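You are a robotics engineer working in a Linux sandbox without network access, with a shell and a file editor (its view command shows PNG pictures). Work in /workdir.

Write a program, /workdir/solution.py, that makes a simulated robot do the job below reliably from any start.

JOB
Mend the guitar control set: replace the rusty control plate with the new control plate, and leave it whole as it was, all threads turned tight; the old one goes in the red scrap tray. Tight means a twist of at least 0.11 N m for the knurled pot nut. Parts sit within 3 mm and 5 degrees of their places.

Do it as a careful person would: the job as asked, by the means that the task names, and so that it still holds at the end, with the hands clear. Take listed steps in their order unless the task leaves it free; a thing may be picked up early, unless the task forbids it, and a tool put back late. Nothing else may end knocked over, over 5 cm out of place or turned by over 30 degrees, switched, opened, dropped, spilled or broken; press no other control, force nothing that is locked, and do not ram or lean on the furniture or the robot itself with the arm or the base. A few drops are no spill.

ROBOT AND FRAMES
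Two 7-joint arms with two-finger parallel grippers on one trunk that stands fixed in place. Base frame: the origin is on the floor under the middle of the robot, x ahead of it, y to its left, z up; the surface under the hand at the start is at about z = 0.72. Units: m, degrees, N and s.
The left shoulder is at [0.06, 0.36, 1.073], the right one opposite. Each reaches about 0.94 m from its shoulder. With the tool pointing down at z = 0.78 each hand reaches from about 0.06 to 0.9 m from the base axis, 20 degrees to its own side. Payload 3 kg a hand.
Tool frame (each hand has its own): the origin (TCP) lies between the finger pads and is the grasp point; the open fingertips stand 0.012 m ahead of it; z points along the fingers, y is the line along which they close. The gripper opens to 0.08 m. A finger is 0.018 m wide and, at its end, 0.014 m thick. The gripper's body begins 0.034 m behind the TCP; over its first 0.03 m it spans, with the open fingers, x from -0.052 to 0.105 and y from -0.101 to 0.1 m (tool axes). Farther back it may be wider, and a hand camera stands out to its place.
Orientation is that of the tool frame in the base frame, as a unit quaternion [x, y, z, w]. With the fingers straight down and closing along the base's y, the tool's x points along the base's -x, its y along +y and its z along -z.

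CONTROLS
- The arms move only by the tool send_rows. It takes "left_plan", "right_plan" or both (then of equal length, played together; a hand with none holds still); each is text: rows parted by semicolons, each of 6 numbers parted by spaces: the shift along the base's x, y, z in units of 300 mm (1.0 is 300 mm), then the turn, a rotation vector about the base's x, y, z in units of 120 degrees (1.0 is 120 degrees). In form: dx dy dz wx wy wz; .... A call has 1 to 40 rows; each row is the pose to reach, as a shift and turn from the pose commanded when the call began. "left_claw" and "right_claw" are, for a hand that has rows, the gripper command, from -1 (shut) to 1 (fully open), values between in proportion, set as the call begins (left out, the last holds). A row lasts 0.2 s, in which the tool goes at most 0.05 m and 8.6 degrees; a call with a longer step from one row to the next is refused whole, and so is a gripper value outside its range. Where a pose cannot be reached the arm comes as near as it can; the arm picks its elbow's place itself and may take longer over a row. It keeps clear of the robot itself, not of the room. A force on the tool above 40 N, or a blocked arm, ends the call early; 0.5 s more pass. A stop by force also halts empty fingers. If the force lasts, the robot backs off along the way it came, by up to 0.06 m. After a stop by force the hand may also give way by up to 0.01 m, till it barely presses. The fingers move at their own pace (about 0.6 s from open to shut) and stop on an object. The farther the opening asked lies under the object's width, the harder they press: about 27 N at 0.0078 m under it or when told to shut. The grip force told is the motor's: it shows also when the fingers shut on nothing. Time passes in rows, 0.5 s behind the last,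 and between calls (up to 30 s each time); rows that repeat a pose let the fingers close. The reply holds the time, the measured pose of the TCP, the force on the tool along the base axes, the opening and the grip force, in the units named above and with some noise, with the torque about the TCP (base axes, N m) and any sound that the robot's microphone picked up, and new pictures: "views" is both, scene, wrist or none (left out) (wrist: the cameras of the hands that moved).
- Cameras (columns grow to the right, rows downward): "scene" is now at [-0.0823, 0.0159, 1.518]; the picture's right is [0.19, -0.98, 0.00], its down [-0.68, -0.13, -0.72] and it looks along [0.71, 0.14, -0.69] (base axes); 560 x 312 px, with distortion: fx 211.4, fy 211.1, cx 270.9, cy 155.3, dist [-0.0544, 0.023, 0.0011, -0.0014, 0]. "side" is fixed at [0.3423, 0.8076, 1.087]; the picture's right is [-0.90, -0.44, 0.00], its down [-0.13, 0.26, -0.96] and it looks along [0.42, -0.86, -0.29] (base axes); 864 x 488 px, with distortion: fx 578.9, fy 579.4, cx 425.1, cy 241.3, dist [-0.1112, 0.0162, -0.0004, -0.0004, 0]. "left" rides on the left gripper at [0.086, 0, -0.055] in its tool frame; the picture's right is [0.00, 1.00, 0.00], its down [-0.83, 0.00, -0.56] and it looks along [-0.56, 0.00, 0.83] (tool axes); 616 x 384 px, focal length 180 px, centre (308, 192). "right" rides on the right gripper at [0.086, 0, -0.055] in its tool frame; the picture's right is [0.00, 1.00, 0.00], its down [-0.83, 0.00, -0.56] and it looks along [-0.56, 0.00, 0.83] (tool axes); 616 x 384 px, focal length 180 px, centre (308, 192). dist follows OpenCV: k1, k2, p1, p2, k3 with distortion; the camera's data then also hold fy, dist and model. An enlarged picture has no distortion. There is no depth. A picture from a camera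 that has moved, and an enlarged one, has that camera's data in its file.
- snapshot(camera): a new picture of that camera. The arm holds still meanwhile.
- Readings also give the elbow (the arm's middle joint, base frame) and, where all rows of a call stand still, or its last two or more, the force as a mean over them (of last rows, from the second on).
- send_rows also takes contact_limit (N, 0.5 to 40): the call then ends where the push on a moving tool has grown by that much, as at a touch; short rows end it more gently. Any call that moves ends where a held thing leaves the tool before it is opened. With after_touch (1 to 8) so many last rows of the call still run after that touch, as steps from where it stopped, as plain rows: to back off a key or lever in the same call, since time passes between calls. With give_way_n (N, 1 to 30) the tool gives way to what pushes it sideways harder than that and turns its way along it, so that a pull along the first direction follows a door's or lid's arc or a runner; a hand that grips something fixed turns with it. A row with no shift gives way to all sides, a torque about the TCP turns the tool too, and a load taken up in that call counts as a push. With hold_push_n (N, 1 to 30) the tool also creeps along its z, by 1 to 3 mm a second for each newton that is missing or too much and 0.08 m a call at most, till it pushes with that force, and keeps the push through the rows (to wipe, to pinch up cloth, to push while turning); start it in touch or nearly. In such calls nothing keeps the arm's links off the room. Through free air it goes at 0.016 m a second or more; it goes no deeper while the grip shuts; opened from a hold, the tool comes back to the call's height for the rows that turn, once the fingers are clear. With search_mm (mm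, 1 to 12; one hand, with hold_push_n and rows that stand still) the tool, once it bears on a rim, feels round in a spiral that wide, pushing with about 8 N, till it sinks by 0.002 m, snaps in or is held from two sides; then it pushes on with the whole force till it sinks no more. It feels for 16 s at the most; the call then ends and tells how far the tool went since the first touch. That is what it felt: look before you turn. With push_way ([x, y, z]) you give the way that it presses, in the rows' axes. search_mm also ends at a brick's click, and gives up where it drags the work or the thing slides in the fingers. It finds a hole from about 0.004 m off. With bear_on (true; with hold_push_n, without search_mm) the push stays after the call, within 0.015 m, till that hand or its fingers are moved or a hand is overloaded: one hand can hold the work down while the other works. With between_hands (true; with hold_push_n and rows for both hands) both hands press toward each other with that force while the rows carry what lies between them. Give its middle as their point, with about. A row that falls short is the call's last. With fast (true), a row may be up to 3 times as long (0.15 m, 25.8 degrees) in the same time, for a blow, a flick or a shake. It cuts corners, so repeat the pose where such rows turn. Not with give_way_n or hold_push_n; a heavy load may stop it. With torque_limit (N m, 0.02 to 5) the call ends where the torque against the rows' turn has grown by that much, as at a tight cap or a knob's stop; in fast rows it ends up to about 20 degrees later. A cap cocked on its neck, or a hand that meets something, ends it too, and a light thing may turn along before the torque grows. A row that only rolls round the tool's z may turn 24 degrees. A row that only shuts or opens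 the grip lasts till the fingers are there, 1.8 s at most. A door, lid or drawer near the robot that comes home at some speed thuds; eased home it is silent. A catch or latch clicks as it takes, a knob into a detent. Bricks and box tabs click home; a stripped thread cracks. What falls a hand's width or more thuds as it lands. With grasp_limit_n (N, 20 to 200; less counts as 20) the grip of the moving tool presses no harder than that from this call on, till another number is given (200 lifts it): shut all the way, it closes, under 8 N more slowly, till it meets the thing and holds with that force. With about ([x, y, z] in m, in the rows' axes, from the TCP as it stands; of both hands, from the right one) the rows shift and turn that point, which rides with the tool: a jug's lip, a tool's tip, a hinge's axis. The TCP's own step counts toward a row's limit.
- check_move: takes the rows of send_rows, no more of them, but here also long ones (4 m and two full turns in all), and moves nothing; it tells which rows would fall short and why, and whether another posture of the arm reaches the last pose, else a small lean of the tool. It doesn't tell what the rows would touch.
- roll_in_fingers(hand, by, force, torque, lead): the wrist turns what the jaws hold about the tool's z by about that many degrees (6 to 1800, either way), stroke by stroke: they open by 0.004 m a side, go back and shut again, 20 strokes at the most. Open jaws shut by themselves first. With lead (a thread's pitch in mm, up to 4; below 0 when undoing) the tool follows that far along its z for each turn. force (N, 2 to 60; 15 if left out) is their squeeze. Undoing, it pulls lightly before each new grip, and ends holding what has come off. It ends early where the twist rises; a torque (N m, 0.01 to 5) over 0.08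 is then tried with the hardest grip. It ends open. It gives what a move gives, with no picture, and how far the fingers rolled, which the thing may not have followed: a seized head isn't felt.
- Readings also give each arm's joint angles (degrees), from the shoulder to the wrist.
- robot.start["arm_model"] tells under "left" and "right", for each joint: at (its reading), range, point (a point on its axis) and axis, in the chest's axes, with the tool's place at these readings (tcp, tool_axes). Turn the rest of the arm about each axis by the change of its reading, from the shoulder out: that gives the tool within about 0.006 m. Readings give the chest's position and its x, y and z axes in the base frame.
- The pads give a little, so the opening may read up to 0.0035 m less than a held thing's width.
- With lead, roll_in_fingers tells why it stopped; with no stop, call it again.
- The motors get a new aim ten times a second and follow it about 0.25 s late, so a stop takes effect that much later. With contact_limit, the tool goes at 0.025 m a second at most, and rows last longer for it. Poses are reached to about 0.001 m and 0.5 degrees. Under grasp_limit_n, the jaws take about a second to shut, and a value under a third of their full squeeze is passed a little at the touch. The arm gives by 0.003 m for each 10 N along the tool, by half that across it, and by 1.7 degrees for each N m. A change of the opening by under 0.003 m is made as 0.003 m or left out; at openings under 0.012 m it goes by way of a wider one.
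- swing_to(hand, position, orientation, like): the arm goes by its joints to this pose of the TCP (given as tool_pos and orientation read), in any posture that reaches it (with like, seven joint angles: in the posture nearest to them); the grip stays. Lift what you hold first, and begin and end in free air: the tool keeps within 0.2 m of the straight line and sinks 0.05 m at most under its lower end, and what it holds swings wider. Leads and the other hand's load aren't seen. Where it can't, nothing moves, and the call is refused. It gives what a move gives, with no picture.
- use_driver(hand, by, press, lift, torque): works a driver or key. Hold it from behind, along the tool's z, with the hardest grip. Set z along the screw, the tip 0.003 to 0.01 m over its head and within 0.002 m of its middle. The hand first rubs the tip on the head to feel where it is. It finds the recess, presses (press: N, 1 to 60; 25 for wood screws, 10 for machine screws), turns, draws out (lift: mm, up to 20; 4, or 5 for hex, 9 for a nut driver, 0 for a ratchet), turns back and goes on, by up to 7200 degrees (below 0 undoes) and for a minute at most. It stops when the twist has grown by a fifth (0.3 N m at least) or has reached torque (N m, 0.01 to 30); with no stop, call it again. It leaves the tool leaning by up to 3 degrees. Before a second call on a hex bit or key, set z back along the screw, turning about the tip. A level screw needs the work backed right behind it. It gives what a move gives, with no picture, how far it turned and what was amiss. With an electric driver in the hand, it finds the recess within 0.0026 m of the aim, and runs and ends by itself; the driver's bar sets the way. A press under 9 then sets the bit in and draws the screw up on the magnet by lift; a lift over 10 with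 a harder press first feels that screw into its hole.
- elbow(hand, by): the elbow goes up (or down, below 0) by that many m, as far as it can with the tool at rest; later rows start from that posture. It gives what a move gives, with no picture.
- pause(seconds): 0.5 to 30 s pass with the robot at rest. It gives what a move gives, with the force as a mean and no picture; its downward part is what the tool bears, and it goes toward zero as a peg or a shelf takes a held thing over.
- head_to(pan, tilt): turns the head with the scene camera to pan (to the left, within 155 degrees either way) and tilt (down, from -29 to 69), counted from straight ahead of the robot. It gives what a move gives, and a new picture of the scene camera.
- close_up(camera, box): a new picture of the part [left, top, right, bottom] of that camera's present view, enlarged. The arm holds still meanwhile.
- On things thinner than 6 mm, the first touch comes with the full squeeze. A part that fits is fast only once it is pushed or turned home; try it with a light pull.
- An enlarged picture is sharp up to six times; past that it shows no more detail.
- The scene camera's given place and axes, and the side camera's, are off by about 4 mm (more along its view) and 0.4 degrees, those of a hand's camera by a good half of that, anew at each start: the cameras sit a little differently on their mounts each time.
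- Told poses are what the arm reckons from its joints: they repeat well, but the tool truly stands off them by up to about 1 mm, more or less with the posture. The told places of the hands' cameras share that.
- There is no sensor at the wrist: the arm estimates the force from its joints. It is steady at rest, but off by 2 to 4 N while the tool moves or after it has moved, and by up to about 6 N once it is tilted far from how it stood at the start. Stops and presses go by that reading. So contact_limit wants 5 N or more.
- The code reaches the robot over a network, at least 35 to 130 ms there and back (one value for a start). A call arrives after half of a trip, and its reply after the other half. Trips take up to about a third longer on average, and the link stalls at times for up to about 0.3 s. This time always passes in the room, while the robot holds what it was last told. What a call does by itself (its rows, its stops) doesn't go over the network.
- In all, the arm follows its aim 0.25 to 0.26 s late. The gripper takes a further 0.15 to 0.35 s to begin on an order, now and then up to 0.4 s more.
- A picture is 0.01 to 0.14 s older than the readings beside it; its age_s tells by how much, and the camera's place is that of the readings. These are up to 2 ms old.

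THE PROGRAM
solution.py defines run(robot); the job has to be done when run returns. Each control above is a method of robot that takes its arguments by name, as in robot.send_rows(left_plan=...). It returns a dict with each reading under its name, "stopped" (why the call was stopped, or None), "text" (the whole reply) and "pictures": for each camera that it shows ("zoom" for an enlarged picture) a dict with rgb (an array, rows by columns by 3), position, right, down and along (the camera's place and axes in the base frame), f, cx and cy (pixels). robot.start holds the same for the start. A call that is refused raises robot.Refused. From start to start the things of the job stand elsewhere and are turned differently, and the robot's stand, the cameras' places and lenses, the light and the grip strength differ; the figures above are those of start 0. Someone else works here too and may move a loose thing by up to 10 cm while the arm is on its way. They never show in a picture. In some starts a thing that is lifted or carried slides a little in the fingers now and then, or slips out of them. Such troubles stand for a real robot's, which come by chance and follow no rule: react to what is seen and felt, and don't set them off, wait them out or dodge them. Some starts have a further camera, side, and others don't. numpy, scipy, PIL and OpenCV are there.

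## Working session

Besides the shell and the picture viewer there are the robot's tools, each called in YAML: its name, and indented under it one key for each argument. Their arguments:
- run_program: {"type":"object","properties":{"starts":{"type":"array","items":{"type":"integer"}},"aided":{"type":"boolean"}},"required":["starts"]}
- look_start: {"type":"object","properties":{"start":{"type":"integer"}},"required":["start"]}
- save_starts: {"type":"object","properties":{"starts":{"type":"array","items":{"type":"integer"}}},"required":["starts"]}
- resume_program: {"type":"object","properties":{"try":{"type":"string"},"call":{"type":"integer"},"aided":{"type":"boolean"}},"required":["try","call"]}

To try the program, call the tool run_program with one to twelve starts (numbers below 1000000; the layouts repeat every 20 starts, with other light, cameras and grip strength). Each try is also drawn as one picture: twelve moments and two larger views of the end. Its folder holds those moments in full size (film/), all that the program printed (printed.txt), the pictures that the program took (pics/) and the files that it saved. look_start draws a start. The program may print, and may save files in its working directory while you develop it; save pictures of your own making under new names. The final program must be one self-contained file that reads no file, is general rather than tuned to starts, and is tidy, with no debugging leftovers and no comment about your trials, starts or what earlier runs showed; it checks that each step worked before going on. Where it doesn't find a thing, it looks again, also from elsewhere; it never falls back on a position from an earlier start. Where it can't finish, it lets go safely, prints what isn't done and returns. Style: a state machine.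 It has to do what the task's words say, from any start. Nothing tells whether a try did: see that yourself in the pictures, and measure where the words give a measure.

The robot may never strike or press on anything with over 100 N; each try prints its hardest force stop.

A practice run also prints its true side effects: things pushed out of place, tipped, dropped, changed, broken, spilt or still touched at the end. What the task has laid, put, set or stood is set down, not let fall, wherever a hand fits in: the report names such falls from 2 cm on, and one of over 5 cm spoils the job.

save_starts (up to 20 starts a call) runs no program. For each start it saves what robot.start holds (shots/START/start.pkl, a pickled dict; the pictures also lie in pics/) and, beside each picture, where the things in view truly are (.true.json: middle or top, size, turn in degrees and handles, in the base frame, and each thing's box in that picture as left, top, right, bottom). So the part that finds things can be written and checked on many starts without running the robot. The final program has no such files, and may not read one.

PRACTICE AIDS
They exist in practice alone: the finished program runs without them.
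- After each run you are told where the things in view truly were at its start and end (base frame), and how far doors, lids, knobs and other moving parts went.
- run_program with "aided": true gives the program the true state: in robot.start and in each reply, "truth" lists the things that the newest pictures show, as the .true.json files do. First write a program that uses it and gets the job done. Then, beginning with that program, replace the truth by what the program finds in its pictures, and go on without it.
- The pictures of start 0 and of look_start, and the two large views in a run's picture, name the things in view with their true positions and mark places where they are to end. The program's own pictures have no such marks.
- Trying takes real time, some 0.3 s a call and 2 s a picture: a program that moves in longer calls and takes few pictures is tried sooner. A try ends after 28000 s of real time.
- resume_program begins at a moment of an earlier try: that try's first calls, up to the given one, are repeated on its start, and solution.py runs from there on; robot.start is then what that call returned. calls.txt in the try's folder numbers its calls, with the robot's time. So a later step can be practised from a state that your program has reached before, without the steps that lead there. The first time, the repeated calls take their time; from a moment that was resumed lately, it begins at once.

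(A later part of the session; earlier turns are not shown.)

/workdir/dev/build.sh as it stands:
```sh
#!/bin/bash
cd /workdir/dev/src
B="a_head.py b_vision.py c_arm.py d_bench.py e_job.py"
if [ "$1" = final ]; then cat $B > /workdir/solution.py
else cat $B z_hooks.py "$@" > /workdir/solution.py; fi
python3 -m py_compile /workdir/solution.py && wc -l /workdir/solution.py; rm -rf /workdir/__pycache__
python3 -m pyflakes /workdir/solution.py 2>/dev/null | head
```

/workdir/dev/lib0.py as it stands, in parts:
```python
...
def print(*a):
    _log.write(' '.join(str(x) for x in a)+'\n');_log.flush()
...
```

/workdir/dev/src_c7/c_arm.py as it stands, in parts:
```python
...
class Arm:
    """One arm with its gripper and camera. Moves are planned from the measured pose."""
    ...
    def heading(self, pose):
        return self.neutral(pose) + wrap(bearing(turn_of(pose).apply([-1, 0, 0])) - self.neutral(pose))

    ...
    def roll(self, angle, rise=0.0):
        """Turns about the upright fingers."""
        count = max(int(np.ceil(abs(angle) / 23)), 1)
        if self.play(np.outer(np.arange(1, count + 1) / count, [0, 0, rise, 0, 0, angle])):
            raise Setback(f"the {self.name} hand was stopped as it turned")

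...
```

run_program:
  starts: [200,201,202,203,204,205,206,207,208,209,210,211]
  aided: false

```text
start 200: the program ran to its end; ended at 965 s after 553 calls; force stops 0; side effects: none; picture: runs/039_start200/film.png
truly, at the start (base frame, m): new control plate middle [0.695, 0.315, 0.739], turned -90.0 degrees; knurled pot nut middle [0.735, 0.116, 0.775], turned -90.0 degrees; knurled control knob middle [0.735, 0.116, 0.79], turned -90.0 degrees; knurled pot nut middle [0.735, 0.062, 0.775], turned -90.0 degrees; knurled control knob middle [0.735, 0.062, 0.79], turned -90.0 degrees; rusty control plate middle [0.735, 0.12, 0.771], turned -90.0 degrees; scrap tray top [0.745, -0.08, 0.733], turned -90.0 degrees; red scrap tray middle [0.745, -0.08, 0.74], turned -90.0 degrees; harness holder middle [0.735, 0.12, 0.761], turned -90.0 degrees; repair parts board middle [0.745, 0.12, 0.729], turned -90.0 degrees
truly, at the end (base frame, m): new control plate middle [0.734, 0.121, 0.771], turned -90.0 degrees; knurled pot nut middle [0.735, 0.117, 0.775], turned 128.0 degrees; knurled control knob middle [0.735, 0.117, 0.79], turned -73.0 degrees; knurled pot nut middle [0.734, 0.063, 0.775], turned 126.0 degrees; knurled control knob middle [0.734, 0.063, 0.79], turned -94.0 degrees; rusty control plate middle [0.745, -0.081, 0.734], turned 179.0 degrees; scrap tray top [0.745, -0.08, 0.733], turned -90.0 degrees
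The new plate is on, the nuts are tight, the knobs are fast and the rusty plate is in the tray.

start 201: the program ran to its end; ended at 865 s after 521 calls; force stops 0; side effects: none; picture: runs/039_start201/film.png
truly, at the start (base frame, m): new control plate middle [0.645, 0.115, 0.739], turned -90.0 degrees; knurled pot nut middle [0.685, -0.084, 0.775], turned -90.0 degrees; knurled control knob middle [0.685, -0.084, 0.79], turned -90.0 degrees; knurled pot nut middle [0.685, -0.138, 0.775], turned -90.0 degrees; knurled control knob middle [0.685, -0.138, 0.79], turned -90.0 degrees; rusty control plate middle [0.685, -0.08, 0.771], turned -90.0 degrees; scrap tray top [0.695, -0.28, 0.733], turned -90.0 degrees; red scrap tray middle [0.695, -0.28, 0.74], turned -90.0 degrees; harness holder middle [0.685, -0.08, 0.761], turned -90.0 degrees; repair parts board middle [0.695, -0.08, 0.729], turned -90.0 degrees; repair leaflet middle [0.925, -0.046, 0.853], turned -90.0 degrees
truly, at the end (base frame, m): new control plate middle [0.687, -0.079, 0.771], turned -90.0 degrees; knurled pot nut middle [0.687, -0.083, 0.775], turned 176.0 degrees; knurled control knob middle [0.687, -0.083, 0.79], turned -90.0 degrees; knurled pot nut middle [0.687, -0.137, 0.775], turned -134.0 degrees; knurled control knob middle [0.687, -0.137, 0.79], turned -88.0 degrees; rusty control plate middle [0.693, -0.28, 0.734], turned -179.0 degrees; scrap tray top [0.696, -0.28, 0.733], turned -90.0 degrees; red scrap tray middle [0.696, -0.28, 0.74], turned -90.0 degrees
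The new plate is on, the nuts are tight, the knobs are fast and the rusty plate is in the tray.

start 202: the program ran to its end; ended at 836 s after 503 calls; force stops 0; side effects: none; picture: runs/039_start202/film.png
truly, at the start (base frame, m): new control plate middle [0.545, 0.165, 0.739], turned -90.0 degrees; knurled control knob middle [0.585, -0.034, 0.79], turned -90.0 degrees; knurled pot nut middle [0.585, -0.088, 0.775], turned -90.0 degrees; knurled control knob middle [0.585, -0.088, 0.79], turned -90.0 degrees; rusty control plate middle [0.585, -0.03, 0.771], turned -90.0 degrees; scrap tray top [0.595, -0.23, 0.733], turned -90.0 degrees; red scrap tray middle [0.595, -0.23, 0.74], turned -90.0 degrees; repair leaflet middle [0.844, -0.12, 0.853], turned -89.0 degrees; blue flannel middle [0.73, -0.451, 0.737], its own corners [[0.7, -0.378, 0.721], [0.656, -0.479, 0.722], [0.753, -0.547, 0.727], [0.804, -0.371, 0.723]], 30% lying open; harness holder middle [0.585, -0.03, 0.761], turned -90.0 degrees; repair parts board middle [0.595, -0.03, 0.729], turned -90.0 degrees
truly, at the end (base frame, m): new control plate middle [0.585, -0.03, 0.771], turned -90.0 degrees; knurled pot nut middle [0.585, -0.034, 0.775], turned -115.0 degrees; knurled control knob middle [0.585, -0.034, 0.79], turned -94.0 degrees; knurled pot nut middle [0.585, -0.088, 0.775], turned -117.0 degrees; knurled control knob middle [0.585, -0.088, 0.79], turned -87.0 degrees; rusty control plate middle [0.592, -0.231, 0.734], turned -180.0 degrees; scrap tray top [0.596, -0.231, 0.733], turned -90.0 degrees; red scrap tray middle [0.596, -0.231, 0.74], turned -90.0 degrees; blue flannel middle [0.73, -0.451, 0.737], its own corners [[0.7, -0.378,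 0.721], [0.656, -0.479, 0.722], [0.753, -0.547, 0.727], [0.804, -0.371, 0.723]], 30% lying open
The new plate is on, the nuts are tight, the knobs are fast and the rusty plate is in the tray.

start 203: the program ran to its end; ended at 934 s after 531 calls; force stops 1, the hardest at 40 N; side effects: none; picture: runs/039_start203/film.png
truly, at the start (base frame, m): new control plate middle [0.695, 0.165, 0.739], turned -90.0 degrees; knurled pot nut middle [0.735, -0.034, 0.775], turned -90.0 degrees; knurled control knob middle [0.735, -0.034, 0.79], turned -90.0 degrees; knurled pot nut middle [0.735, -0.088, 0.775], turned -90.0 degrees; knurled control knob middle [0.735, -0.088, 0.79], turned -90.0 degrees; rusty control plate middle [0.735, -0.03, 0.771], turned -90.0 degrees; scrap tray top [0.745, -0.23, 0.733], turned -90.0 degrees; harness holder middle [0.735, -0.03, 0.761], turned -90.0 degrees; repair parts board middle [0.745, -0.03, 0.729], turned -90.0 degrees; red scrap tray middle [0.745, -0.23, 0.74], turned -90.0 degrees
truly, at the end (base frame, m): new control plate middle [0.733, -0.03, 0.771], turned -91.0 degrees; knurled pot nut middle [0.734, -0.034, 0.775], turned 62.0 degrees; knurled control knob middle [0.734, -0.034, 0.79], turned -93.0 degrees; knurled pot nut middle [0.732, -0.088, 0.775], turned -120.0 degrees; knurled control knob middle [0.732, -0.088, 0.79], turned -88.0 degrees; rusty control plate middle [0.742, -0.23, 0.734], turned -180.0 degrees; scrap tray top [0.745, -0.23, 0.733], turned -90.0 degrees
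The new plate is on, the nuts are tight, the knobs are fast and the rusty plate is in the tray.

start 204: the program ran to its end; ended at 874 s after 526 calls; force stops 1, the hardest at 40 N; side effects: none; picture: runs/039_start204/film.png
truly, at the start (base frame, m): new control plate middle [0.545, 0.265, 0.739], turned -90.0 degrees; knurled pot nut middle [0.585, 0.066, 0.775], turned -90.0 degrees; knurled control knob middle [0.585, 0.066, 0.79], turned -90.0 degrees; knurled pot nut middle [0.585, 0.012, 0.775], turned -90.0 degrees; knurled control knob middle [0.585, 0.012, 0.79], turned -90.0 degrees; rusty control plate middle [0.585, 0.07, 0.771], turned -90.0 degrees; scrap tray top [0.595, -0.13, 0.733], turned -90.0 degrees; red scrap tray middle [0.595, -0.13, 0.74], turned -90.0 degrees; harness holder middle [0.585, 0.07, 0.761], turned -90.0 degrees; repair parts board middle [0.595, 0.07, 0.729], turned -90.0 degrees; repair leaflet middle [0.818, 0.002, 0.853], turned -90.0 degrees; blue flannel middle [0.73, -0.351, 0.737], its own corners [[0.7, -0.278, 0.721], [0.656, -0.379, 0.722], [0.753, -0.447, 0.727], [0.804, -0.271, 0.723]], 30% lying open
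truly, at the end (base frame, m): new control plate middle [0.584, 0.069, 0.771], turned -91.0 degrees; knurled pot nut middle [0.585, 0.066, 0.775], turned 134.0 degrees; knurled control knob middle [0.585, 0.066, 0.79], turned -90.0 degrees; knurled pot nut middle [0.584, 0.012, 0.775], turned -64.0 degrees; knurled control knob middle [0.584, 0.012, 0.79], turned -87.0 degrees; rusty control plate middle [0.598, -0.13, 0.734], turned -180.0 degrees; scrap tray top [0.595, -0.13, 0.733], turned -90.0 degrees; blue flannel middle [0.73, -0.351, 0.737], its own corners [[0.7, -0.278, 0.721], [0.656, -0.379, 0.722], [0.753, -0.447, 0.727], [0.804, -0.271, 0.723]], 30% lying open
The new plate is on, the nuts are tight, the knobs are fast and the rusty plate is in the tray.

start 205: the program ran to its end; ended at 930 s after 542 calls; force stops 0; side effects: none; picture: runs/039_start205/film.png
truly, at the start (base frame, m): new control plate middle [0.545, 0.215, 0.739], turned -90.0 degrees; knurled pot nut middle [0.585, 0.016, 0.775], turned -90.0 degrees; knurled control knob middle [0.585, 0.016, 0.79], turned -90.0 degrees; knurled pot nut middle [0.585, -0.038, 0.775], turned -90.0 degrees; knurled control knob middle [0.585, -0.038, 0.79], turned -90.0 degrees; rusty control plate middle [0.585, 0.02, 0.771], turned -90.0 degrees; scrap tray top [0.595, -0.18, 0.733], turned -90.0 degrees; red scrap tray middle [0.595, -0.18, 0.74], turned -90.0 degrees; repair leaflet middle [0.834, 0.041, 0.853], turned -90.0 degrees; harness holder middle [0.585, 0.02, 0.761], turned -90.0 degrees; repair parts board middle [0.595, 0.02, 0.729], turned -90.0 degrees
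truly, at the end (base frame, m): new control plate middle [0.584, 0.019, 0.771], turned -90.0 degrees; knurled pot nut middle [0.584, 0.015, 0.775], turned -30.0 degrees; knurled control knob middle [0.584, 0.015, 0.79], turned -90.0 degrees; knurled pot nut middle [0.584, -0.039, 0.775], turned 171.0 degrees; knurled control knob middle [0.584, -0.039, 0.79], turned -88.0 degrees; rusty control plate middle [0.595, -0.181, 0.734], turned 180.0 degrees; scrap tray top [0.596, -0.18, 0.733], turned -90.0 degrees; blue flannel middle [0.73, -0.401, 0.737], its own corners [[0.7, -0.328, 0.721], [0.656, -0.429, 0.722], [0.753, -0.497, 0.727], [0.804, -0.321, 0.723]], 30% lying open; red scrap tray middle [0.596, -0.18, 0.74], turned -90.0 degrees
The new plate is on, the nuts are tight, the knobs are fast and the rusty plate is in the tray.

start 206: the program ran to its end; ended at 883 s after 502 calls; force stops 0; side effects: none; picture: runs/039_start206/film.png
truly, at the start (base frame, m): new control plate middle [0.695, 0.215, 0.739], turned -90.0 degrees; knurled pot nut middle [0.735, 0.016, 0.775], turned -90.0 degrees; knurled control knob middle [0.735, 0.016, 0.79], turned -90.0 degrees; knurled pot nut middle [0.735, -0.038, 0.775], turned -90.0 degrees; knurled control knob middle [0.735, -0.038, 0.79], turned -90.0 degrees; rusty control plate middle [0.735, 0.02, 0.771], turned -90.0 degrees; scrap tray top [0.745, -0.18, 0.733], turned -90.0 degrees; red scrap tray middle [0.745, -0.18, 0.74], turned -90.0 degrees; harness holder middle [0.735, 0.02, 0.761], turned -90.0 degrees; repair parts board middle [0.745, 0.02, 0.729], turned -90.0 degrees
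truly, at the end (base frame, m): new control plate middle [0.736, 0.019, 0.771], turned -90.0 degrees; knurled pot nut middle [0.736, 0.016, 0.775], turned -107.0 degrees; knurled control knob middle [0.736, 0.016, 0.79], turned -88.0 degrees; knurled pot nut middle [0.736, -0.038, 0.775], turned -128.0 degrees; knurled control knob middle [0.736, -0.038, 0.79], turned -90.0 degrees; rusty control plate middle [0.746, -0.18, 0.734], turned 180.0 degrees; scrap tray top [0.745, -0.18, 0.733], turned -90.0 degrees
The new plate is on, the nuts are tight, the knobs are fast and the rusty plate is in the tray.

start 207: the program ran to its end; ended at 873 s after 518 calls; force stops 0; side effects: none; picture: runs/039_start207/film.png
truly, at the start (base frame, m): new control plate middle [0.695, 0.265, 0.739], turned -90.0 degrees; knurled pot nut middle [0.735, 0.066, 0.775], turned -90.0 degrees; knurled control knob middle [0.735, 0.066, 0.79], turned -90.0 degrees; knurled pot nut middle [0.735, 0.012, 0.775], turned -90.0 degrees; knurled control knob middle [0.735, 0.012, 0.79], turned -90.0 degrees; rusty control plate middle [0.735, 0.07, 0.771], turned -90.0 degrees; scrap tray top [0.745, -0.13, 0.733], turned -90.0 degrees; red scrap tray middle [0.745, -0.13, 0.74], turned -90.0 degrees; harness holder middle [0.735, 0.07, 0.761], turned -90.0 degrees
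truly, at the end (base frame, m): new control plate middle [0.737, 0.069, 0.771], turned -89.0 degrees; knurled pot nut middle [0.737, 0.065, 0.775], turned 133.0 degrees; knurled control knob middle [0.737, 0.065, 0.79], turned -91.0 degrees; knurled pot nut middle [0.738, 0.011, 0.775], turned 133.0 degrees; knurled control knob middle [0.738, 0.011, 0.79], turned -91.0 degrees; rusty control plate middle [0.745, -0.131, 0.734], turned -180.0 degrees; scrap tray top [0.746, -0.13, 0.733], turned -90.0 degrees
The new plate is on, the nuts are tight, the knobs are fast and the rusty plate is in the tray.

start 208: the program ran to its end; ended at 872 s after 499 calls; force stops 0; side effects: none; picture: runs/039_start208/film.png
truly, at the start (base frame, m): new control plate middle [0.545, 0.115, 0.739], turned -90.0 degrees; knurled pot nut middle [0.585, -0.084, 0.775], turned -90.0 degrees; knurled control knob middle [0.585, -0.084, 0.79], turned -90.0 degrees; knurled pot nut middle [0.585, -0.138, 0.775], turned -90.0 degrees; knurled control knob middle [0.585, -0.138, 0.79], turned -90.0 degrees; rusty control plate middle [0.585, -0.08, 0.771], turned -90.0 degrees; scrap tray top [0.595, -0.28, 0.733], turned -90.0 degrees; red scrap tray middle [0.595, -0.28, 0.74], turned -90.0 degrees; repair leaflet middle [0.852, -0.045, 0.853], turned -91.0 degrees; red tape gun middle [0.93, 0.346, 0.749], turned -90.0 degrees; harness holder middle [0.585, -0.08, 0.761], turned -90.0 degrees; repair parts board middle [0.595, -0.08, 0.729], turned -90.0 degrees; blue flannel middle [0.73, -0.501, 0.737], its own corners [[0.7, -0.428, 0.721], [0.656, -0.528, 0.722], [0.753, -0.597, 0.727], [0.804, -0.421, 0.723]], 30% lying open
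truly, at the end (base frame, m): new control plate middle [0.585, -0.081, 0.771], turned -91.0 degrees; knurled pot nut middle [0.585, -0.084, 0.775], turned 151.0 degrees; knurled control knob middle [0.585, -0.084, 0.79], turned -91.0 degrees; knurled pot nut middle [0.585, -0.138, 0.775], turned 149.0 degrees; knurled control knob middle [0.585, -0.138, 0.79], turned -89.0 degrees; rusty control plate middle [0.591, -0.28, 0.734], turned -180.0 degrees; scrap tray top [0.596, -0.28, 0.733], turned -90.0 degrees; red scrap tray middle [0.596, -0.28, 0.74], turned -90.0 degrees; blue flannel middle [0.73, -0.501, 0.737], its own corners [[0.7, -0.428, 0.721], [0.656, -0.528, 0.722], [0.753, -0.597, 0.727], [0.804, -0.421, 0.723]], 30% lying open
The new plate is on, the nuts are tight, the knobs are fast and the rusty plate is in the tray.

start 209: the program ran to its end; ended at 1604 s after 1036 calls; force stops 0; side effects: none; picture: runs/039_start209/film.png
truly, at the start (base frame, m): new control plate middle [0.545, 0.165, 0.739], turned -90.0 degrees; knurled pot nut middle [0.585, -0.034, 0.775], turned -90.0 degrees; knurled control knob middle [0.585, -0.034, 0.79], turned -90.0 degrees; knurled pot nut middle [0.585, -0.088, 0.775], turned -90.0 degrees; knurled control knob middle [0.585, -0.088, 0.79], turned -90.0 degrees; rusty control plate middle [0.585, -0.03, 0.771], turned -90.0 degrees; scrap tray top [0.595, -0.23, 0.733], turned -90.0 degrees; red scrap tray middle [0.595, -0.23, 0.74], turned -90.0 degrees; harness holder middle [0.585, -0.03, 0.761], turned -90.0 degrees; repair parts board middle [0.595, -0.03, 0.729], turned -90.0 degrees; repair leaflet middle [0.828, -0.04, 0.853], turned -88.0 degrees; blue flannel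 middle [0.73, -0.451, 0.737], its own corners [[0.7, -0.378, 0.721], [0.656, -0.479, 0.722], [0.753, -0.547, 0.727], [0.804, -0.371, 0.723]], 30% lying open; red tape gun middle [0.93, 0.396, 0.749], turned -90.0 degrees
truly, at the end (base frame, m): new control plate middle [0.586, -0.031, 0.771], turned -90.0 degrees; knurled pot nut middle [0.587, -0.035, 0.775], turned -35.0 degrees; knurled control knob middle [0.429, -0.071, 0.73], turned -90.0 degrees; knurled pot nut middle [0.587, -0.089, 0.775], turned 149.0 degrees; knurled control knob middle [0.463, -0.072, 0.73], turned -90.0 degrees; rusty control plate middle [0.592, -0.23, 0.734], turned 180.0 degrees; scrap tray top [0.596, -0.23, 0.733], turned -90.0 degrees; red scrap tray middle [0.596, -0.23, 0.74], turned -90.0 degrees; blue flannel middle [0.73, -0.451, 0.737], its own corners [[0.7, -0.378, 0.721], [0.656, -0.479, 0.722], [0.753, -0.547, 0.727], [0.804, -0.371, 0.723]], 30% lying open
Stopped: the middle nut does not get tight. Not done: middle nut, outer knob, middle knob.

start 210: the program ran to its end; ended at 888 s after 511 calls; force stops 0; side effects: none; picture: runs/039_start210/film.png
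truly, at the start (base frame, m): new control plate middle [0.645, 0.215, 0.739], turned -90.0 degrees; knurled pot nut middle [0.685, 0.016, 0.775], turned -90.0 degrees; knurled control knob middle [0.685, 0.016, 0.79], turned -90.0 degrees; knurled pot nut middle [0.685, -0.038, 0.775], turned -90.0 degrees; knurled control knob middle [0.685, -0.038, 0.79], turned -90.0 degrees; rusty control plate middle [0.685, 0.02, 0.771], turned -90.0 degrees; scrap tray top [0.695, -0.18, 0.733], turned -90.0 degrees; red scrap tray middle [0.695, -0.18, 0.74], turned -90.0 degrees; harness holder middle [0.685, 0.02, 0.761], turned -90.0 degrees; blue flannel middle [0.83, -0.401, 0.737], its own corners [[0.8, -0.328, 0.721], [0.756, -0.428, 0.722], [0.853, -0.497, 0.727], [0.904, -0.321, 0.723]], 30% lying open; repair parts board middle [0.695, 0.02, 0.729], turned -90.0 degrees
truly, at the end (base frame, m): new control plate middle [0.683, 0.017, 0.771], turned -91.0 degrees; knurled pot nut middle [0.683, 0.013, 0.775], turned -123.0 degrees; knurled control knob middle [0.683, 0.013, 0.79], turned -88.0 degrees; knurled pot nut middle [0.682, -0.041, 0.775], turned 109.0 degrees; knurled control knob middle [0.682, -0.041, 0.79], turned -90.0 degrees; rusty control plate middle [0.695, -0.179, 0.734], turned 179.0 degrees; scrap tray top [0.695, -0.18, 0.733], turned -90.0 degrees
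The new plate is on, the nuts are tight, the knobs are fast and the rusty plate is in the tray.

start 211: the program ran to its end; ended at 871 s after 523 calls; force stops 0; side effects: none; picture: runs/039_start211/film.png
truly, at the start (base frame, m): new control plate middle [0.595, 0.165, 0.739], turned -90.0 degrees; knurled pot nut middle [0.635, -0.034, 0.775], turned -90.0 degrees; knurled control knob middle [0.635, -0.034, 0.79], turned -90.0 degrees; knurled pot nut middle [0.635, -0.088, 0.775], turned -90.0 degrees; knurled control knob middle [0.635, -0.088, 0.79], turned -90.0 degrees; rusty control plate middle [0.635, -0.03, 0.771], turned -90.0 degrees; scrap tray top [0.645, -0.23, 0.733], turned -90.0 degrees; red scrap tray middle [0.645, -0.23, 0.74], turned -90.0 degrees; harness holder middle [0.635, -0.03, 0.761], turned -90.0 degrees; repair parts board middle [0.645, -0.03, 0.729], turned -90.0 degrees; blue flannel middle [0.78, -0.451, 0.737], its own corners [[0.75, -0.378, 0.721], [0.706, -0.479, 0.722], [0.803, -0.547, 0.727], [0.854, -0.371, 0.723]], 30% lying open
truly, at the end (base frame, m): new control plate middle [0.634, -0.031, 0.771], turned -90.0 degrees; knurled pot nut middle [0.635, -0.034, 0.775], turned -136.0 degrees; knurled control knob middle [0.635, -0.034, 0.79], turned -88.0 degrees; knurled pot nut middle [0.634, -0.088, 0.775], turned -118.0 degrees; knurled control knob middle [0.634, -0.088, 0.79], turned -87.0 degrees; rusty control plate middle [0.644, -0.229, 0.734], turned 180.0 degrees; scrap tray top [0.646, -0.23, 0.733], turned -90.0 degrees; red scrap tray middle [0.646, -0.23, 0.74], turned -90.0 degrees; blue flannel middle [0.78, -0.451, 0.737], its own corners [[0.75, -0.378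, 0.721], [0.706, -0.479, 0.722], [0.803, -0.547, 0.727], [0.854, -0.371, 0.723]], 30% lying open
The new plate is on, the nuts are tight, the knobs are fast and the rusty plate is in the tray.
```

```bash
cd /workdir/runs/039_start209; ls; ls pics | wc -l; head -c 1500 calls.txt; echo; wc calls.txt; sed -n '400,412p' calls.txt | cut -c1-300
```

```text
calls.txt
film
film.png
pics
printed.txt
solution.py
202
1 0.1 s close_up
2 0.2 s close_up
3 5.4 s send_rows
4 7.8 s send_rows
5 11.1 s send_rows
6 11.2 s close_up
7 13.8 s send_rows
8 13.9 s close_up
9 16.7 s send_rows
10 16.8 s close_up
11 19.6 s send_rows
12 19.7 s close_up
13 22.5 s send_rows
14 22.6 s close_up
15 25.4 s send_rows
16 25.4 s close_up
17 31.9 s send_rows
18 34.5 s send_rows
19 34.6 s close_up
20 37.7 s send_rows
21 37.8 s close_up
22 41.2 s send_rows
23 41.3 s close_up
24 44.9 s send_rows
25 45.0 s close_up
26 48.9 s send_rows
27 49.0 s close_up
28 52.4 s send_rows
29 52.5 s close_up
30 56.2 s send_rows
31 56.3 s close_up
32 58.0 s send_rows
33 59.8 s send_rows
34 59.9 s close_up
35 61.2 s send_rows
36 62.4 s send_rows
37 64.8 s send_rows
38 66.0 s send_rows
39 68.7 s send_rows
40 69.9 s send_rows
41 71.9 s send_rows
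42 75.0 s send_rows
43 76.8 s send_rows
44 80.8 s send_rows
45 81.7 s send_rows
46 83.3 s send_rows
47 83.4 s close_up
48 85.1 s send_rows
49 86.5 s send_rows
50 86.6 s close_up
51 87.4 s send_rows
52 89.2 s send_rows
53 89.2 s close_up
54 91.8 s send_rows
55 93.0 s send_rows
56 95.6 s send_rows
57 96.8 s send_rows
58 99.2 s send_rows
59 102.3 s send_rows
60 104.1 s send_rows
61 108.0 s send_rows
62 109.0 s send_rows
63 110.6 s send_rows
64 110.7 s close_up
65 112.3 s send_rows
66 113.8 s send_rows
67 113.8 s close_up
68 114.8 s send_rows
69 116.6 s send_rows
70 117.9 s send_rows
71 118.0 s close_up
72 120.5 s send_rows
73 122.2 s send_rows
74 123.0 s send_rows
75 124.2 s send_rows
76 125.4 s send_ro
 1036  4144 23031 calls.txt
400 695.1 s send_rows
401 700.3 s send_rows
402 702.7 s send_rows
403 702.8 s close_up
404 703.1 s close_up
405 708.4 s send_rows
406 711.0 s send_rows
407 712.8 s send_rows
408 716.4 s send_rows
409 717.2 s send_rows
410 719.9 s send_rows
411 725.2 s send_rows
412 727.6 s send_rows
```

View /workdir/runs/039_start209/film.png

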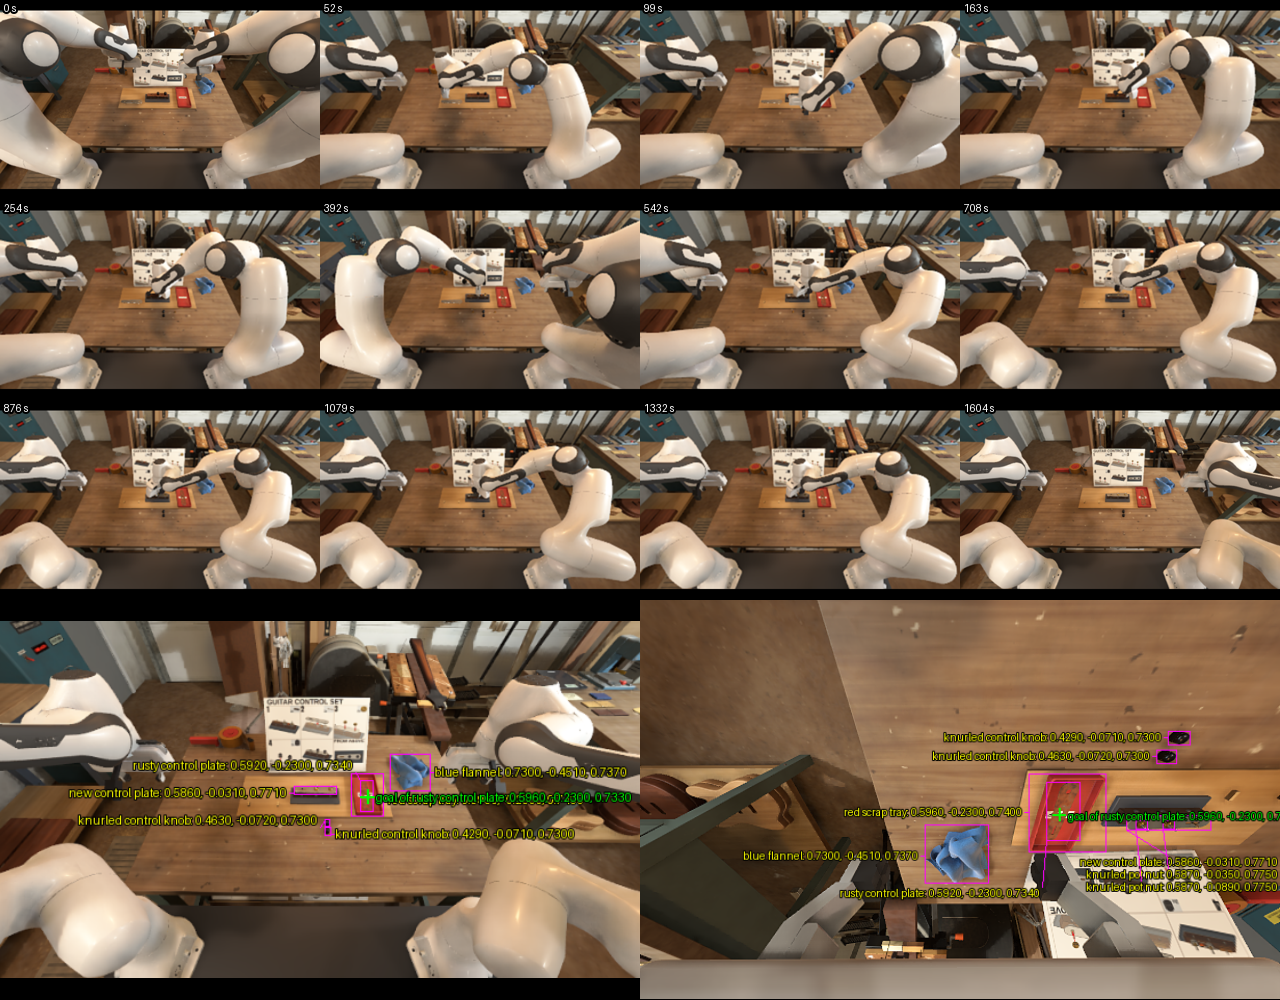

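```bash
cd /workdir/dev; ./build.sh; cat show.sh; awk '{print $1,$2,$4}' /workdir/runs/039_start209/calls.txt | awk '{d=$2-p; p=$2; printf "%s%s:%.1f ", ($3=="close_up"?"C":""), $1, d}' | fold -w 220 | sed -n '8,24p'
```

```text
1546 /workdir/solution.py
#!/bin/bash
# show.sh run from to
awk -v a=$2 -v b=$3 '$1>=a && $1<=b' /workdir/runs/$1/log.txt | sed -E 's/ +/ /g; s/\[ /[/g; s/.?"?stopped in row ([0-9]+).*/STOP\1/; s/contact_limit/cl/; s/ tl=0\.[0-9]//' | grep -v "TRUE \(harness\|repair\|blue\|red tape\)" | cut -c1-${4:-170}
:3.6 204:1.0 205:1.7 206:2.4 207:1.1 208:3.4 C209:0.1 210:5.1 C211:0.1 212:1.9 213:3.1 214:1.0 215:1.6 C216:0.1 217:1.7 C218:0.0 219:1.9 220:2.5 221:3.8 C222:0.1 223:2.5 C224:0.1 225:2.8 C226:0.1 227:2.8 C228:0.1 229:2.8
 C230:0.1 231:2.8 C232:0.1 233:1.9 234:4.5 235:2.3 C236:0.1 237:2.9 238:3.3 239:0.8 C240:0.1 241:1.7 242:2.4 C243:0.1 244:1.7 245:2.8 C246:0.1 247:4.7 C248:0.1 249:1.8 C250:0.1 251:1.4 252:1.2 253:1.1 254:3.4 255:3.7 C25
6:0.2 257:1.1 258:1.6 C259:0.1 260:2.3 261:3.8 262:1.4 263:2.8 264:2.6 C265:0.1 266:1.3 267:2.8 268:2.5 269:0.8 C270:0.1 271:1.3 272:2.3 273:1.6 274:2.2 C275:0.1 C276:0.2 277:5.3 278:2.5 279:1.8 280:2.4 281:0.7 282:3.0 2
83:1.2 284:0.8 285:1.4 286:2.4 287:1.2 C288:0.1 289:2.5 290:1.8 291:0.8 292:2.6 293:1.2 294:2.9 295:1.2 296:3.0 297:1.0 298:3.0 299:0.8 300:0.8 301:1.0 302:3.0 303:1.2 304:1.1 305:1.2 306:3.1 307:1.0 308:3.0 309:1.2 310:
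1.2 311:3.0 312:1.3 313:3.0 314:1.2 315:3.0 316:1.2 317:3.0 318:1.2 319:1.2 320:3.0 321:0.9 322:3.1 323:1.2 324:3.0 325:1.2 326:2.9 327:1.3 328:2.9 329:1.2 330:3.0 331:1.2 332:1.2 333:1.2 334:1.4 335:0.8 336:0.8 337:0.8 
338:0.7 339:0.8 340:0.8 341:1.2 342:1.6 343:2.8 344:1.3 C345:0.0 C346:0.3 347:2.3 348:3.2 349:1.2 350:3.4 351:2.7 C352:0.1 353:1.2 354:2.8 355:2.8 356:0.8 C357:0.1 358:1.3 359:2.3 360:1.6 361:2.2 C362:0.1 C363:0.3 364:2.
3 365:1.8 366:2.6 367:0.8 368:3.0 369:1.2 370:2.0 371:5.2 372:2.6 373:1.6 374:3.4 375:1.2 C376:0.1 377:1.4 378:2.4 379:2.4 380:0.8 381:2.6 382:1.2 383:1.1 384:3.0 385:1.2 386:3.0 387:1.2 388:3.0 389:0.8 390:0.8 391:2.5 3
92:2.7 C393:0.1 C394:0.2 395:5.3 396:2.4 397:1.8 398:3.6 399:0.8 400:2.7 401:5.2 402:2.4 C403:0.1 C404:0.3 405:5.3 406:2.6 407:1.8 408:3.6 409:0.8 410:2.7 411:5.3 412:2.4 C413:0.1 414:3.4 C415:0.1 416:3.7 C417:0.1 418:1.
8 419:3.1 420:1.1 421:1.8 422:3.5 423:1.2 424:1.5 C425:0.1 426:1.6 427:1.3 C428:0.1 429:2.9 430:2.7 431:0.8 432:1.2 433:1.2 C434:0.1 435:1.3 436:2.4 437:1.6 438:2.4 C439:0.0 C440:0.3 441:5.3 442:2.5 443:1.2 444:1.2 445:1
.8 446:3.8 447:0.8 448:3.0 449:1.6 450:0.8 451:1.6 452:2.4 453:1.2 C454:0.2 455:2.5 456:2.0 457:0.8 458:2.6 459:1.2 460:1.2 461:2.9 462:1.6 463:3.0 464:1.2 465:3.0 466:0.8 467:0.8 468:2.6 469:2.4 C470:0.0 471:3.5 C472:0.
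0 473:3.7 C474:0.1 475:1.6 476:3.3 477:1.8 478:2.9 479:1.0 480:1.6 C481:0.1 482:1.6 483:1.4 C484:0.0 485:2.9 486:2.9 487:0.8 C488:0.0 489:1.3 490:2.4 491:1.6 492:2.4 C493:0.1 C494:0.2 495:5.3 496:2.6 497:1.8 498:3.7 499:
0.8 500:3.0 501:1.0 502:0.9 503:1.6 504:2.4 505:1.2 C506:0.1 507:2.6 508:1.8 509:0.8 510:2.7 511:1.1 512:1.2 513:3.0 514:1.2 515:3.0 516:1.2 517:3.0 518:0.8 519:0.8 520:2.5 521:2.6 C522:0.1 C523:0.3 524:5.4 525:2.4 526:1
.8 527:3.8 528:0.8 529:3.0 530:1.2 531:0.8 532:1.6 533:2.4 534:1.3 C535:0.1 536:2.5 537:2.2 538:0.8 539:2.6 540:1.2 541:1.0 542:3.1 543:1.1 544:3.0 545:1.2 546:3.0 547:0.8 548:0.8 549:1.0 550:3.0 551:1.2 552:3.1 553:1.2 
554:3.0 555:1.2 556:1.2 557:3.0 558:1.1 559:3.0 560:1.2 561:1.2 562:3.0 563:1.0 564:3.0 565:1.1 566:1.2 567:3.0 568:1.0 569:3.0 570:1.2 571:3.0 572:1.1 573:3.0 574:1.2 575:1.2 576:3.0 577:1.2 578:3.0 579:1.2 580:1.5 581:
0.8 582:0.7 583:0.8 584:0.8 585:0.8 586:0.8 587:0.8 588:0.8 589:0.8 590:0.7 591:0.8 592:0.8 593:0.8 594:0.8 595:1.0 596:2.7 597:1.2 598:1.1 599:1.2 600:1.4 601:0.8 602:0.8 603:0.8 604:0.8 605:0.8 606:0.9 607:0.8 608:0.7 
609:0.8 610:0.8 611:0.8 612:0.8 613:0.8 614:0.8 615:1.0 616:2.8 617:1.1 618:1.4 619:0.8 620:0.8 621:0.9 622:0.8 623:0.8 624:0.8 625:0.7 626:0.8 627:0.8 628:0.9 629:0.8 630:0.8 631:0.8 632:0.8 633:1.2 634:2.6 635:1.1 636:
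1.4 637:0.8 638:0.8 639:0.8 640:0.8 641:0.8 642:0.8 643:0.8 644:0.7 645:0.8 646:0.8 647:0.8 648:0.8 649:0.8 650:0.8 651:1.2 652:2.7 653:1.2 654:1.4 655:0.8 656:0.8 657:0.8 658:0.8 659:0.8 660:0.8 661:0.7 662:0.8 663:0.8 
```

run_program:
  starts: [209]
  aided: true

```text
start 209: the program ran to its end; ended at 860 s after 509 calls; force stops 0; side effects: none; picture: runs/040_start209/film.png
truly, at the start (base frame, m): new control plate middle [0.545, 0.165, 0.739], turned -90.0 degrees; knurled pot nut middle [0.585, -0.034, 0.775], turned -90.0 degrees; knurled control knob middle [0.585, -0.034, 0.79], turned -90.0 degrees; knurled pot nut middle [0.585, -0.088, 0.775], turned -90.0 degrees; knurled control knob middle [0.585, -0.088, 0.79], turned -90.0 degrees; rusty control plate middle [0.585, -0.03, 0.771], turned -90.0 degrees; scrap tray top [0.595, -0.23, 0.733], turned -90.0 degrees; red scrap tray middle [0.595, -0.23, 0.74], turned -90.0 degrees; harness holder middle [0.585, -0.03, 0.761], turned -90.0 degrees; repair parts board middle [0.595, -0.03, 0.729], turned -90.0 degrees; repair leaflet middle [0.828, -0.04, 0.853], turned -88.0 degrees; blue flannel middle [0.73, -0.451, 0.737], its own corners [[0.7, -0.378, 0.721], [0.656, -0.479, 0.722], [0.753, -0.547, 0.727], [0.804, -0.371, 0.723]], 30% lying open; red tape gun middle [0.93, 0.396, 0.749], turned -90.0 degrees
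truly, at the end (base frame, m): new control plate middle [0.585, -0.031, 0.771], turned -91.0 degrees; knurled pot nut middle [0.585, -0.035, 0.775], turned 149.0 degrees; knurled control knob middle [0.585, -0.035, 0.79], turned -81.0 degrees; knurled pot nut middle [0.584, -0.089, 0.775], turned -163.0 degrees; knurled control knob middle [0.584, -0.089, 0.79], turned -100.0 degrees; rusty control plate middle [0.596, -0.23, 0.734], turned 180.0 degrees; scrap tray top [0.595, -0.23, 0.733], turned -90.0 degrees; red scrap tray middle [0.595, -0.23, 0.74], turned -90.0 degrees; blue flannel middle [0.73, -0.451, 0.737], its own corners [[0.7, -0.378, 0.721], [0.656, -0.479, 0.722], [0.753, -0.547, 0.727], [0.804, -0.371, 0.723]], 30% lying open
The new plate is on, the nuts are tight, the knobs are fast and the rusty plate is in the tray.
calls 509 t 859.6 cpu 18
```

```bash
cd /workdir/dev; cat src/x4.py; cat mont.py | head -30; ls /workdir/runs/039_start209/pics | tail -110 | grep png | tr '\n' ' '; cat > src/x7.py <<'EOF'

def _run(robot):
    print(robot.start['text'][:1500])
    arm = Arm(robot, 'right')
    for i in range(16):
        arm.roll(-10)
        r = _T['r']
        print(i, round(arm.heading(arm.pose), 1), round(arm.opening * 1000, 2), r['right_grip_force'], r['right_moment'], r['right_force'], r['right_joint angles'][-1])
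EOF
./build.sh x7.py
```

```text
def _run(robot):
    J=Mender(robot);_T['job']=J;J.survey(None);b=J.bench
    for knob in b.knobs:
        A=J.engage_for(knob)
        for rep,(turn,pace) in enumerate(((0,0),(0,0),(8,0),(8,4),(12,2),(10,0))):
            knob.status=Status.FAST
            J.grip_knob(knob);z0=A.pose[2];F=[];f0=_T['r'][A.name+'_force'][2];pop=False
            for i in range(14 if not pace else 1):
                A.lift(.6*MM) if not pace else A.lift(12*MM,pace*MM)
                F.append((round((A.pose[2]-z0)*1000,1),round(_T['r'][A.name+'_force'][2]-f0,1)))
                if 'pop' in _T['r']['text']: pop=True;break
            _print(knob.name[0],rep,'pop' if pop else 'NOPOP',F[-4:])
            if pop: A.roll(turn)
            A.feel(A.pose[2]-z0+4*MM,6);A.rest(.032)
            A.rise_to(.825);A.rest(0);top=J.over_pot(knob,KNOB_HEIGHT+FINGERTIP,.015);A.descend(raised(top,6*MM));A.feel(24*MM,26);A.rise_to(.828)
import sys,glob,os
from PIL import Image,ImageDraw
def mont(files,out,n=3,w=520):
    h=int(w*384/616)
    im=Image.new('RGB',(w*n,h*((len(files)+n-1)//n)))
    for i,f in enumerate(files):
        a=Image.open(f).convert('RGB');a.thumbnail((w,h),Image.LANCZOS)
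        ImageDraw.Draw(a).text((3,3),os.path.basename(f),fill=(255,255,0))
        im.paste(a,((i%n)*w,(i//n)*h))
    im.save(out)
if __name__=='__main__':
    n=int(sys.argv[1]);w=int(sys.argv[2])
    mont(sys.argv[3:],'/tmp/m.png',n,w)
287_zoom.png 289_zoom.png 291_zoom.png 298_zoom.png 301_zoom.png 307_zoom.png 313_zoom.png 318_zoom.png 319_zoom.png 332_zoom.png 392_zoom.png 393_zoom.png 400_zoom.png 405_zoom.png 410_zoom.png 411_zoom.png 425_zoom.png 443_zoom.png 444_zoom.png 453_zoom.png 454_zoom.png 464_zoom.png 466_zoom.png 468_zoom.png 477_zoom.png 480_zoom.png 486_zoom.png 491_zoom.png 492_zoom.png 507_zoom.png 523_zoom.png 526_zoom.png 528_zoom.png 535_zoom.png 538_zoom.png 542_zoom.png 547_zoom.png 548_zoom.png 561_zoom.png 577_zoom.png 578_zoom.png 591_zoom.png 788_zoom.png 790_zoom.png 792_zoom.png 796_zoom.png 847_zoom.png 850_zoom.png 855_zoom.png 860_zoom.png 861_zoom.png 873_zoom.png 890_zoom.png 891_zoom.png 903_zoom.png 1554 /workdir/solution.py
```

resume_program:
  try: "039_start209"
  call: 580
  aided: true

```text
start 209: the program ran to its end; ended at 1037 s after 16 calls; force stops 0; side effects: cp nut0 is still touched; picture: runs/041_start209/film.png
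truly, at the start (base frame, m): new control plate middle [0.545, 0.165, 0.739], turned -90.0 degrees; knurled pot nut middle [0.585, -0.034, 0.775], turned -90.0 degrees; knurled control knob middle [0.585, -0.034, 0.79], turned -90.0 degrees; knurled pot nut middle [0.585, -0.088, 0.775], turned -90.0 degrees; knurled control knob middle [0.585, -0.088, 0.79], turned -90.0 degrees; rusty control plate middle [0.585, -0.03, 0.771], turned -90.0 degrees; scrap tray top [0.595, -0.23, 0.733], turned -90.0 degrees; red scrap tray middle [0.595, -0.23, 0.74], turned -90.0 degrees; harness holder middle [0.585, -0.03, 0.761], turned -90.0 degrees; repair parts board middle [0.595, -0.03, 0.729], turned -90.0 degrees; repair leaflet middle [0.828, -0.04, 0.853], turned -88.0 degrees; blue flannel middle [0.73, -0.451, 0.737], its own corners [[0.7, -0.378, 0.721], [0.656, -0.479, 0.722], [0.753, -0.547, 0.727], [0.804, -0.371, 0.723]], 30% lying open; red tape gun middle [0.93, 0.396, 0.749], turned -90.0 degrees
truly, at the end (base frame, m): new control plate middle [0.586, -0.031, 0.771], turned -90.0 degrees; knurled pot nut middle [0.586, -0.034, 0.776], turned 83.0 degrees; knurled control knob middle [0.429, -0.071, 0.73], turned -90.0 degrees; knurled pot nut middle [0.586, -0.089, 0.775], turned 149.0 degrees; knurled control knob middle [0.463, -0.072, 0.73], turned -90.0 degrees; rusty control plate middle [0.592, -0.23, 0.734], turned 180.0 degrees; scrap tray top [0.596, -0.23, 0.733], turned -90.0 degrees; harness holder middle [0.586, -0.031, 0.761], turned -90.0 degrees; repair parts board middle [0.596, -0.03, 0.729], turned -90.0 degrees; red scrap tray middle [0.596, -0.23, 0.74], turned -90.0 degrees; repair leaflet middle [0.828, -0.04, 0.853], turned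 -88.0 degrees; blue flannel middle [0.73, -0.451, 0.737], its own corners [[0.7, -0.378, 0.721], [0.656, -0.479, 0.722], [0.753, -0.547, 0.727], [0.804, -0.371, 0.723]], 30% lying open
t: 1024.5
left_tool_pos: [0.4196, 0.4497, 0.9993]
left_orientation: [-0.003, 1.0, -0.003, 0.001]
left_force: [-0.7, 1.2, 0.8]
left_moment: [-0.11, 0.06, -0.08]
left_width: 0.08
left_grip_force: 0.1
left_joint angles: [-143.9, 38.9, 129.4, 154.3, -34.6, 57.9, 13.1]
left_elbow: [-0.03, 0.5039, 1.352]
right_tool_pos: [0.5865, -0.0358, 0.7859]
right_orientation: [0.908, -0.418, 0.0, 0.0]
right_force: [0.6, -0.9, -0.2]
right_moment: [0.04, 0.06, 0.05]
right_width: 0.014
right_grip_force: 37.1
right_joint angles: [-20.6, 60.8, 57.6, 105.9, -65.2, 54.3, -62.1]
right_elbow: [0.3631, -0.3991, 1.189]
right joints allow a turn about the tool's z of: [250.0, -150.0]
chest position: [-0.0001, 0.0001, 1.073]
chest axes: [[1.0, 0.0, 0.0001], [0.0, 1.0, -0.0001], [-0.0001, 0.0001, 1.0]]
head pan, tilt: [-0.1, 49.2]
0 120.9 14.0 37.3 [0.08, 0.21, 0.05] [1.7, -1.6, 1.2] -52.9
1 110.6 14.0 37.0 [0.22, 0.09, 0.12] [0.5, -2.1, 2.0] -43.2
2 101.0 14.0 37.3 [0.18, 0.02, 0.03] [0.1, -1.9, 0.8] -33.6
3 90.8 14.0 36.3 [0.15, -0.06, -0.01] [-0.9, -2.0, 1.7] -24.0
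4 80.8 14.0 36.8 [0.18, 0.07, -0.02] [0.5, -1.6, 1.5] -14.7
5 70.9 14.0 36.7 [-0.1, 0.02, -0.04] [0.9, -0.6, 0.4] -4.9
6 60.8 14.0 36.4 [0.13, 0.0, -0.15] [0.5, -1.8, 0.8] 4.5
7 50.7 14.0 36.7 [0.16, -0.06, 0.02] [-1.4, -1.3, 1.2] 13.9
8 40.6 14.0 36.7 [0.02, -0.04, -0.07] [-0.2, 0.3, 0.3] 23.6
9 30.6 14.0 37.0 [0.03, 0.12, 0.08] [0.6, -0.7, 3.3] 32.8
10 20.6 14.0 36.9 [0.34, 0.09, -0.02] [0.9, -2.9, 1.0] 41.9
11 10.6 14.0 36.9 [0.26, 0.21, -0.05] [2.1, -1.9, -0.3] 51.6
12 1.0 14.0 37.5 [0.15, -0.15, -0.03] [-0.6, -2.0, 2.2] 60.2
13 -9.1 14.0 37.0 [-0.07, 0.11, 0.06] [0.4, 0.2, 1.1] 69.2
14 -19.3 14.0 37.2 [0.05, 0.08, -0.04] [0.3, -1.1, 0.2] 79.1
15 -29.1 14.0 37.1 [0.09, -0.19, 0.08] [-1.5, -1.3, 1.1] 87.7
calls 16 t 1037.1 cpu 0
```

```bash
cd /workdir/runs/039_start209/pics; ls *.png | wc -l; grep -c close_up ../calls.txt; grep close_up ../calls.txt | tail -36 | awk '{printf "%s ",$1}'; echo; python3 /workdir/dev/mont.py 5 320 $(ls *_zoom.png | sort -n | tail -42 | head -30)
```

```text
101
97
403 404 413 415 417 425 428 434 439 440 454 470 472 474 481 484 488 493 494 506 522 523 535 728 730 732 736 785 788 793 798 799 811 827 828 840 
```

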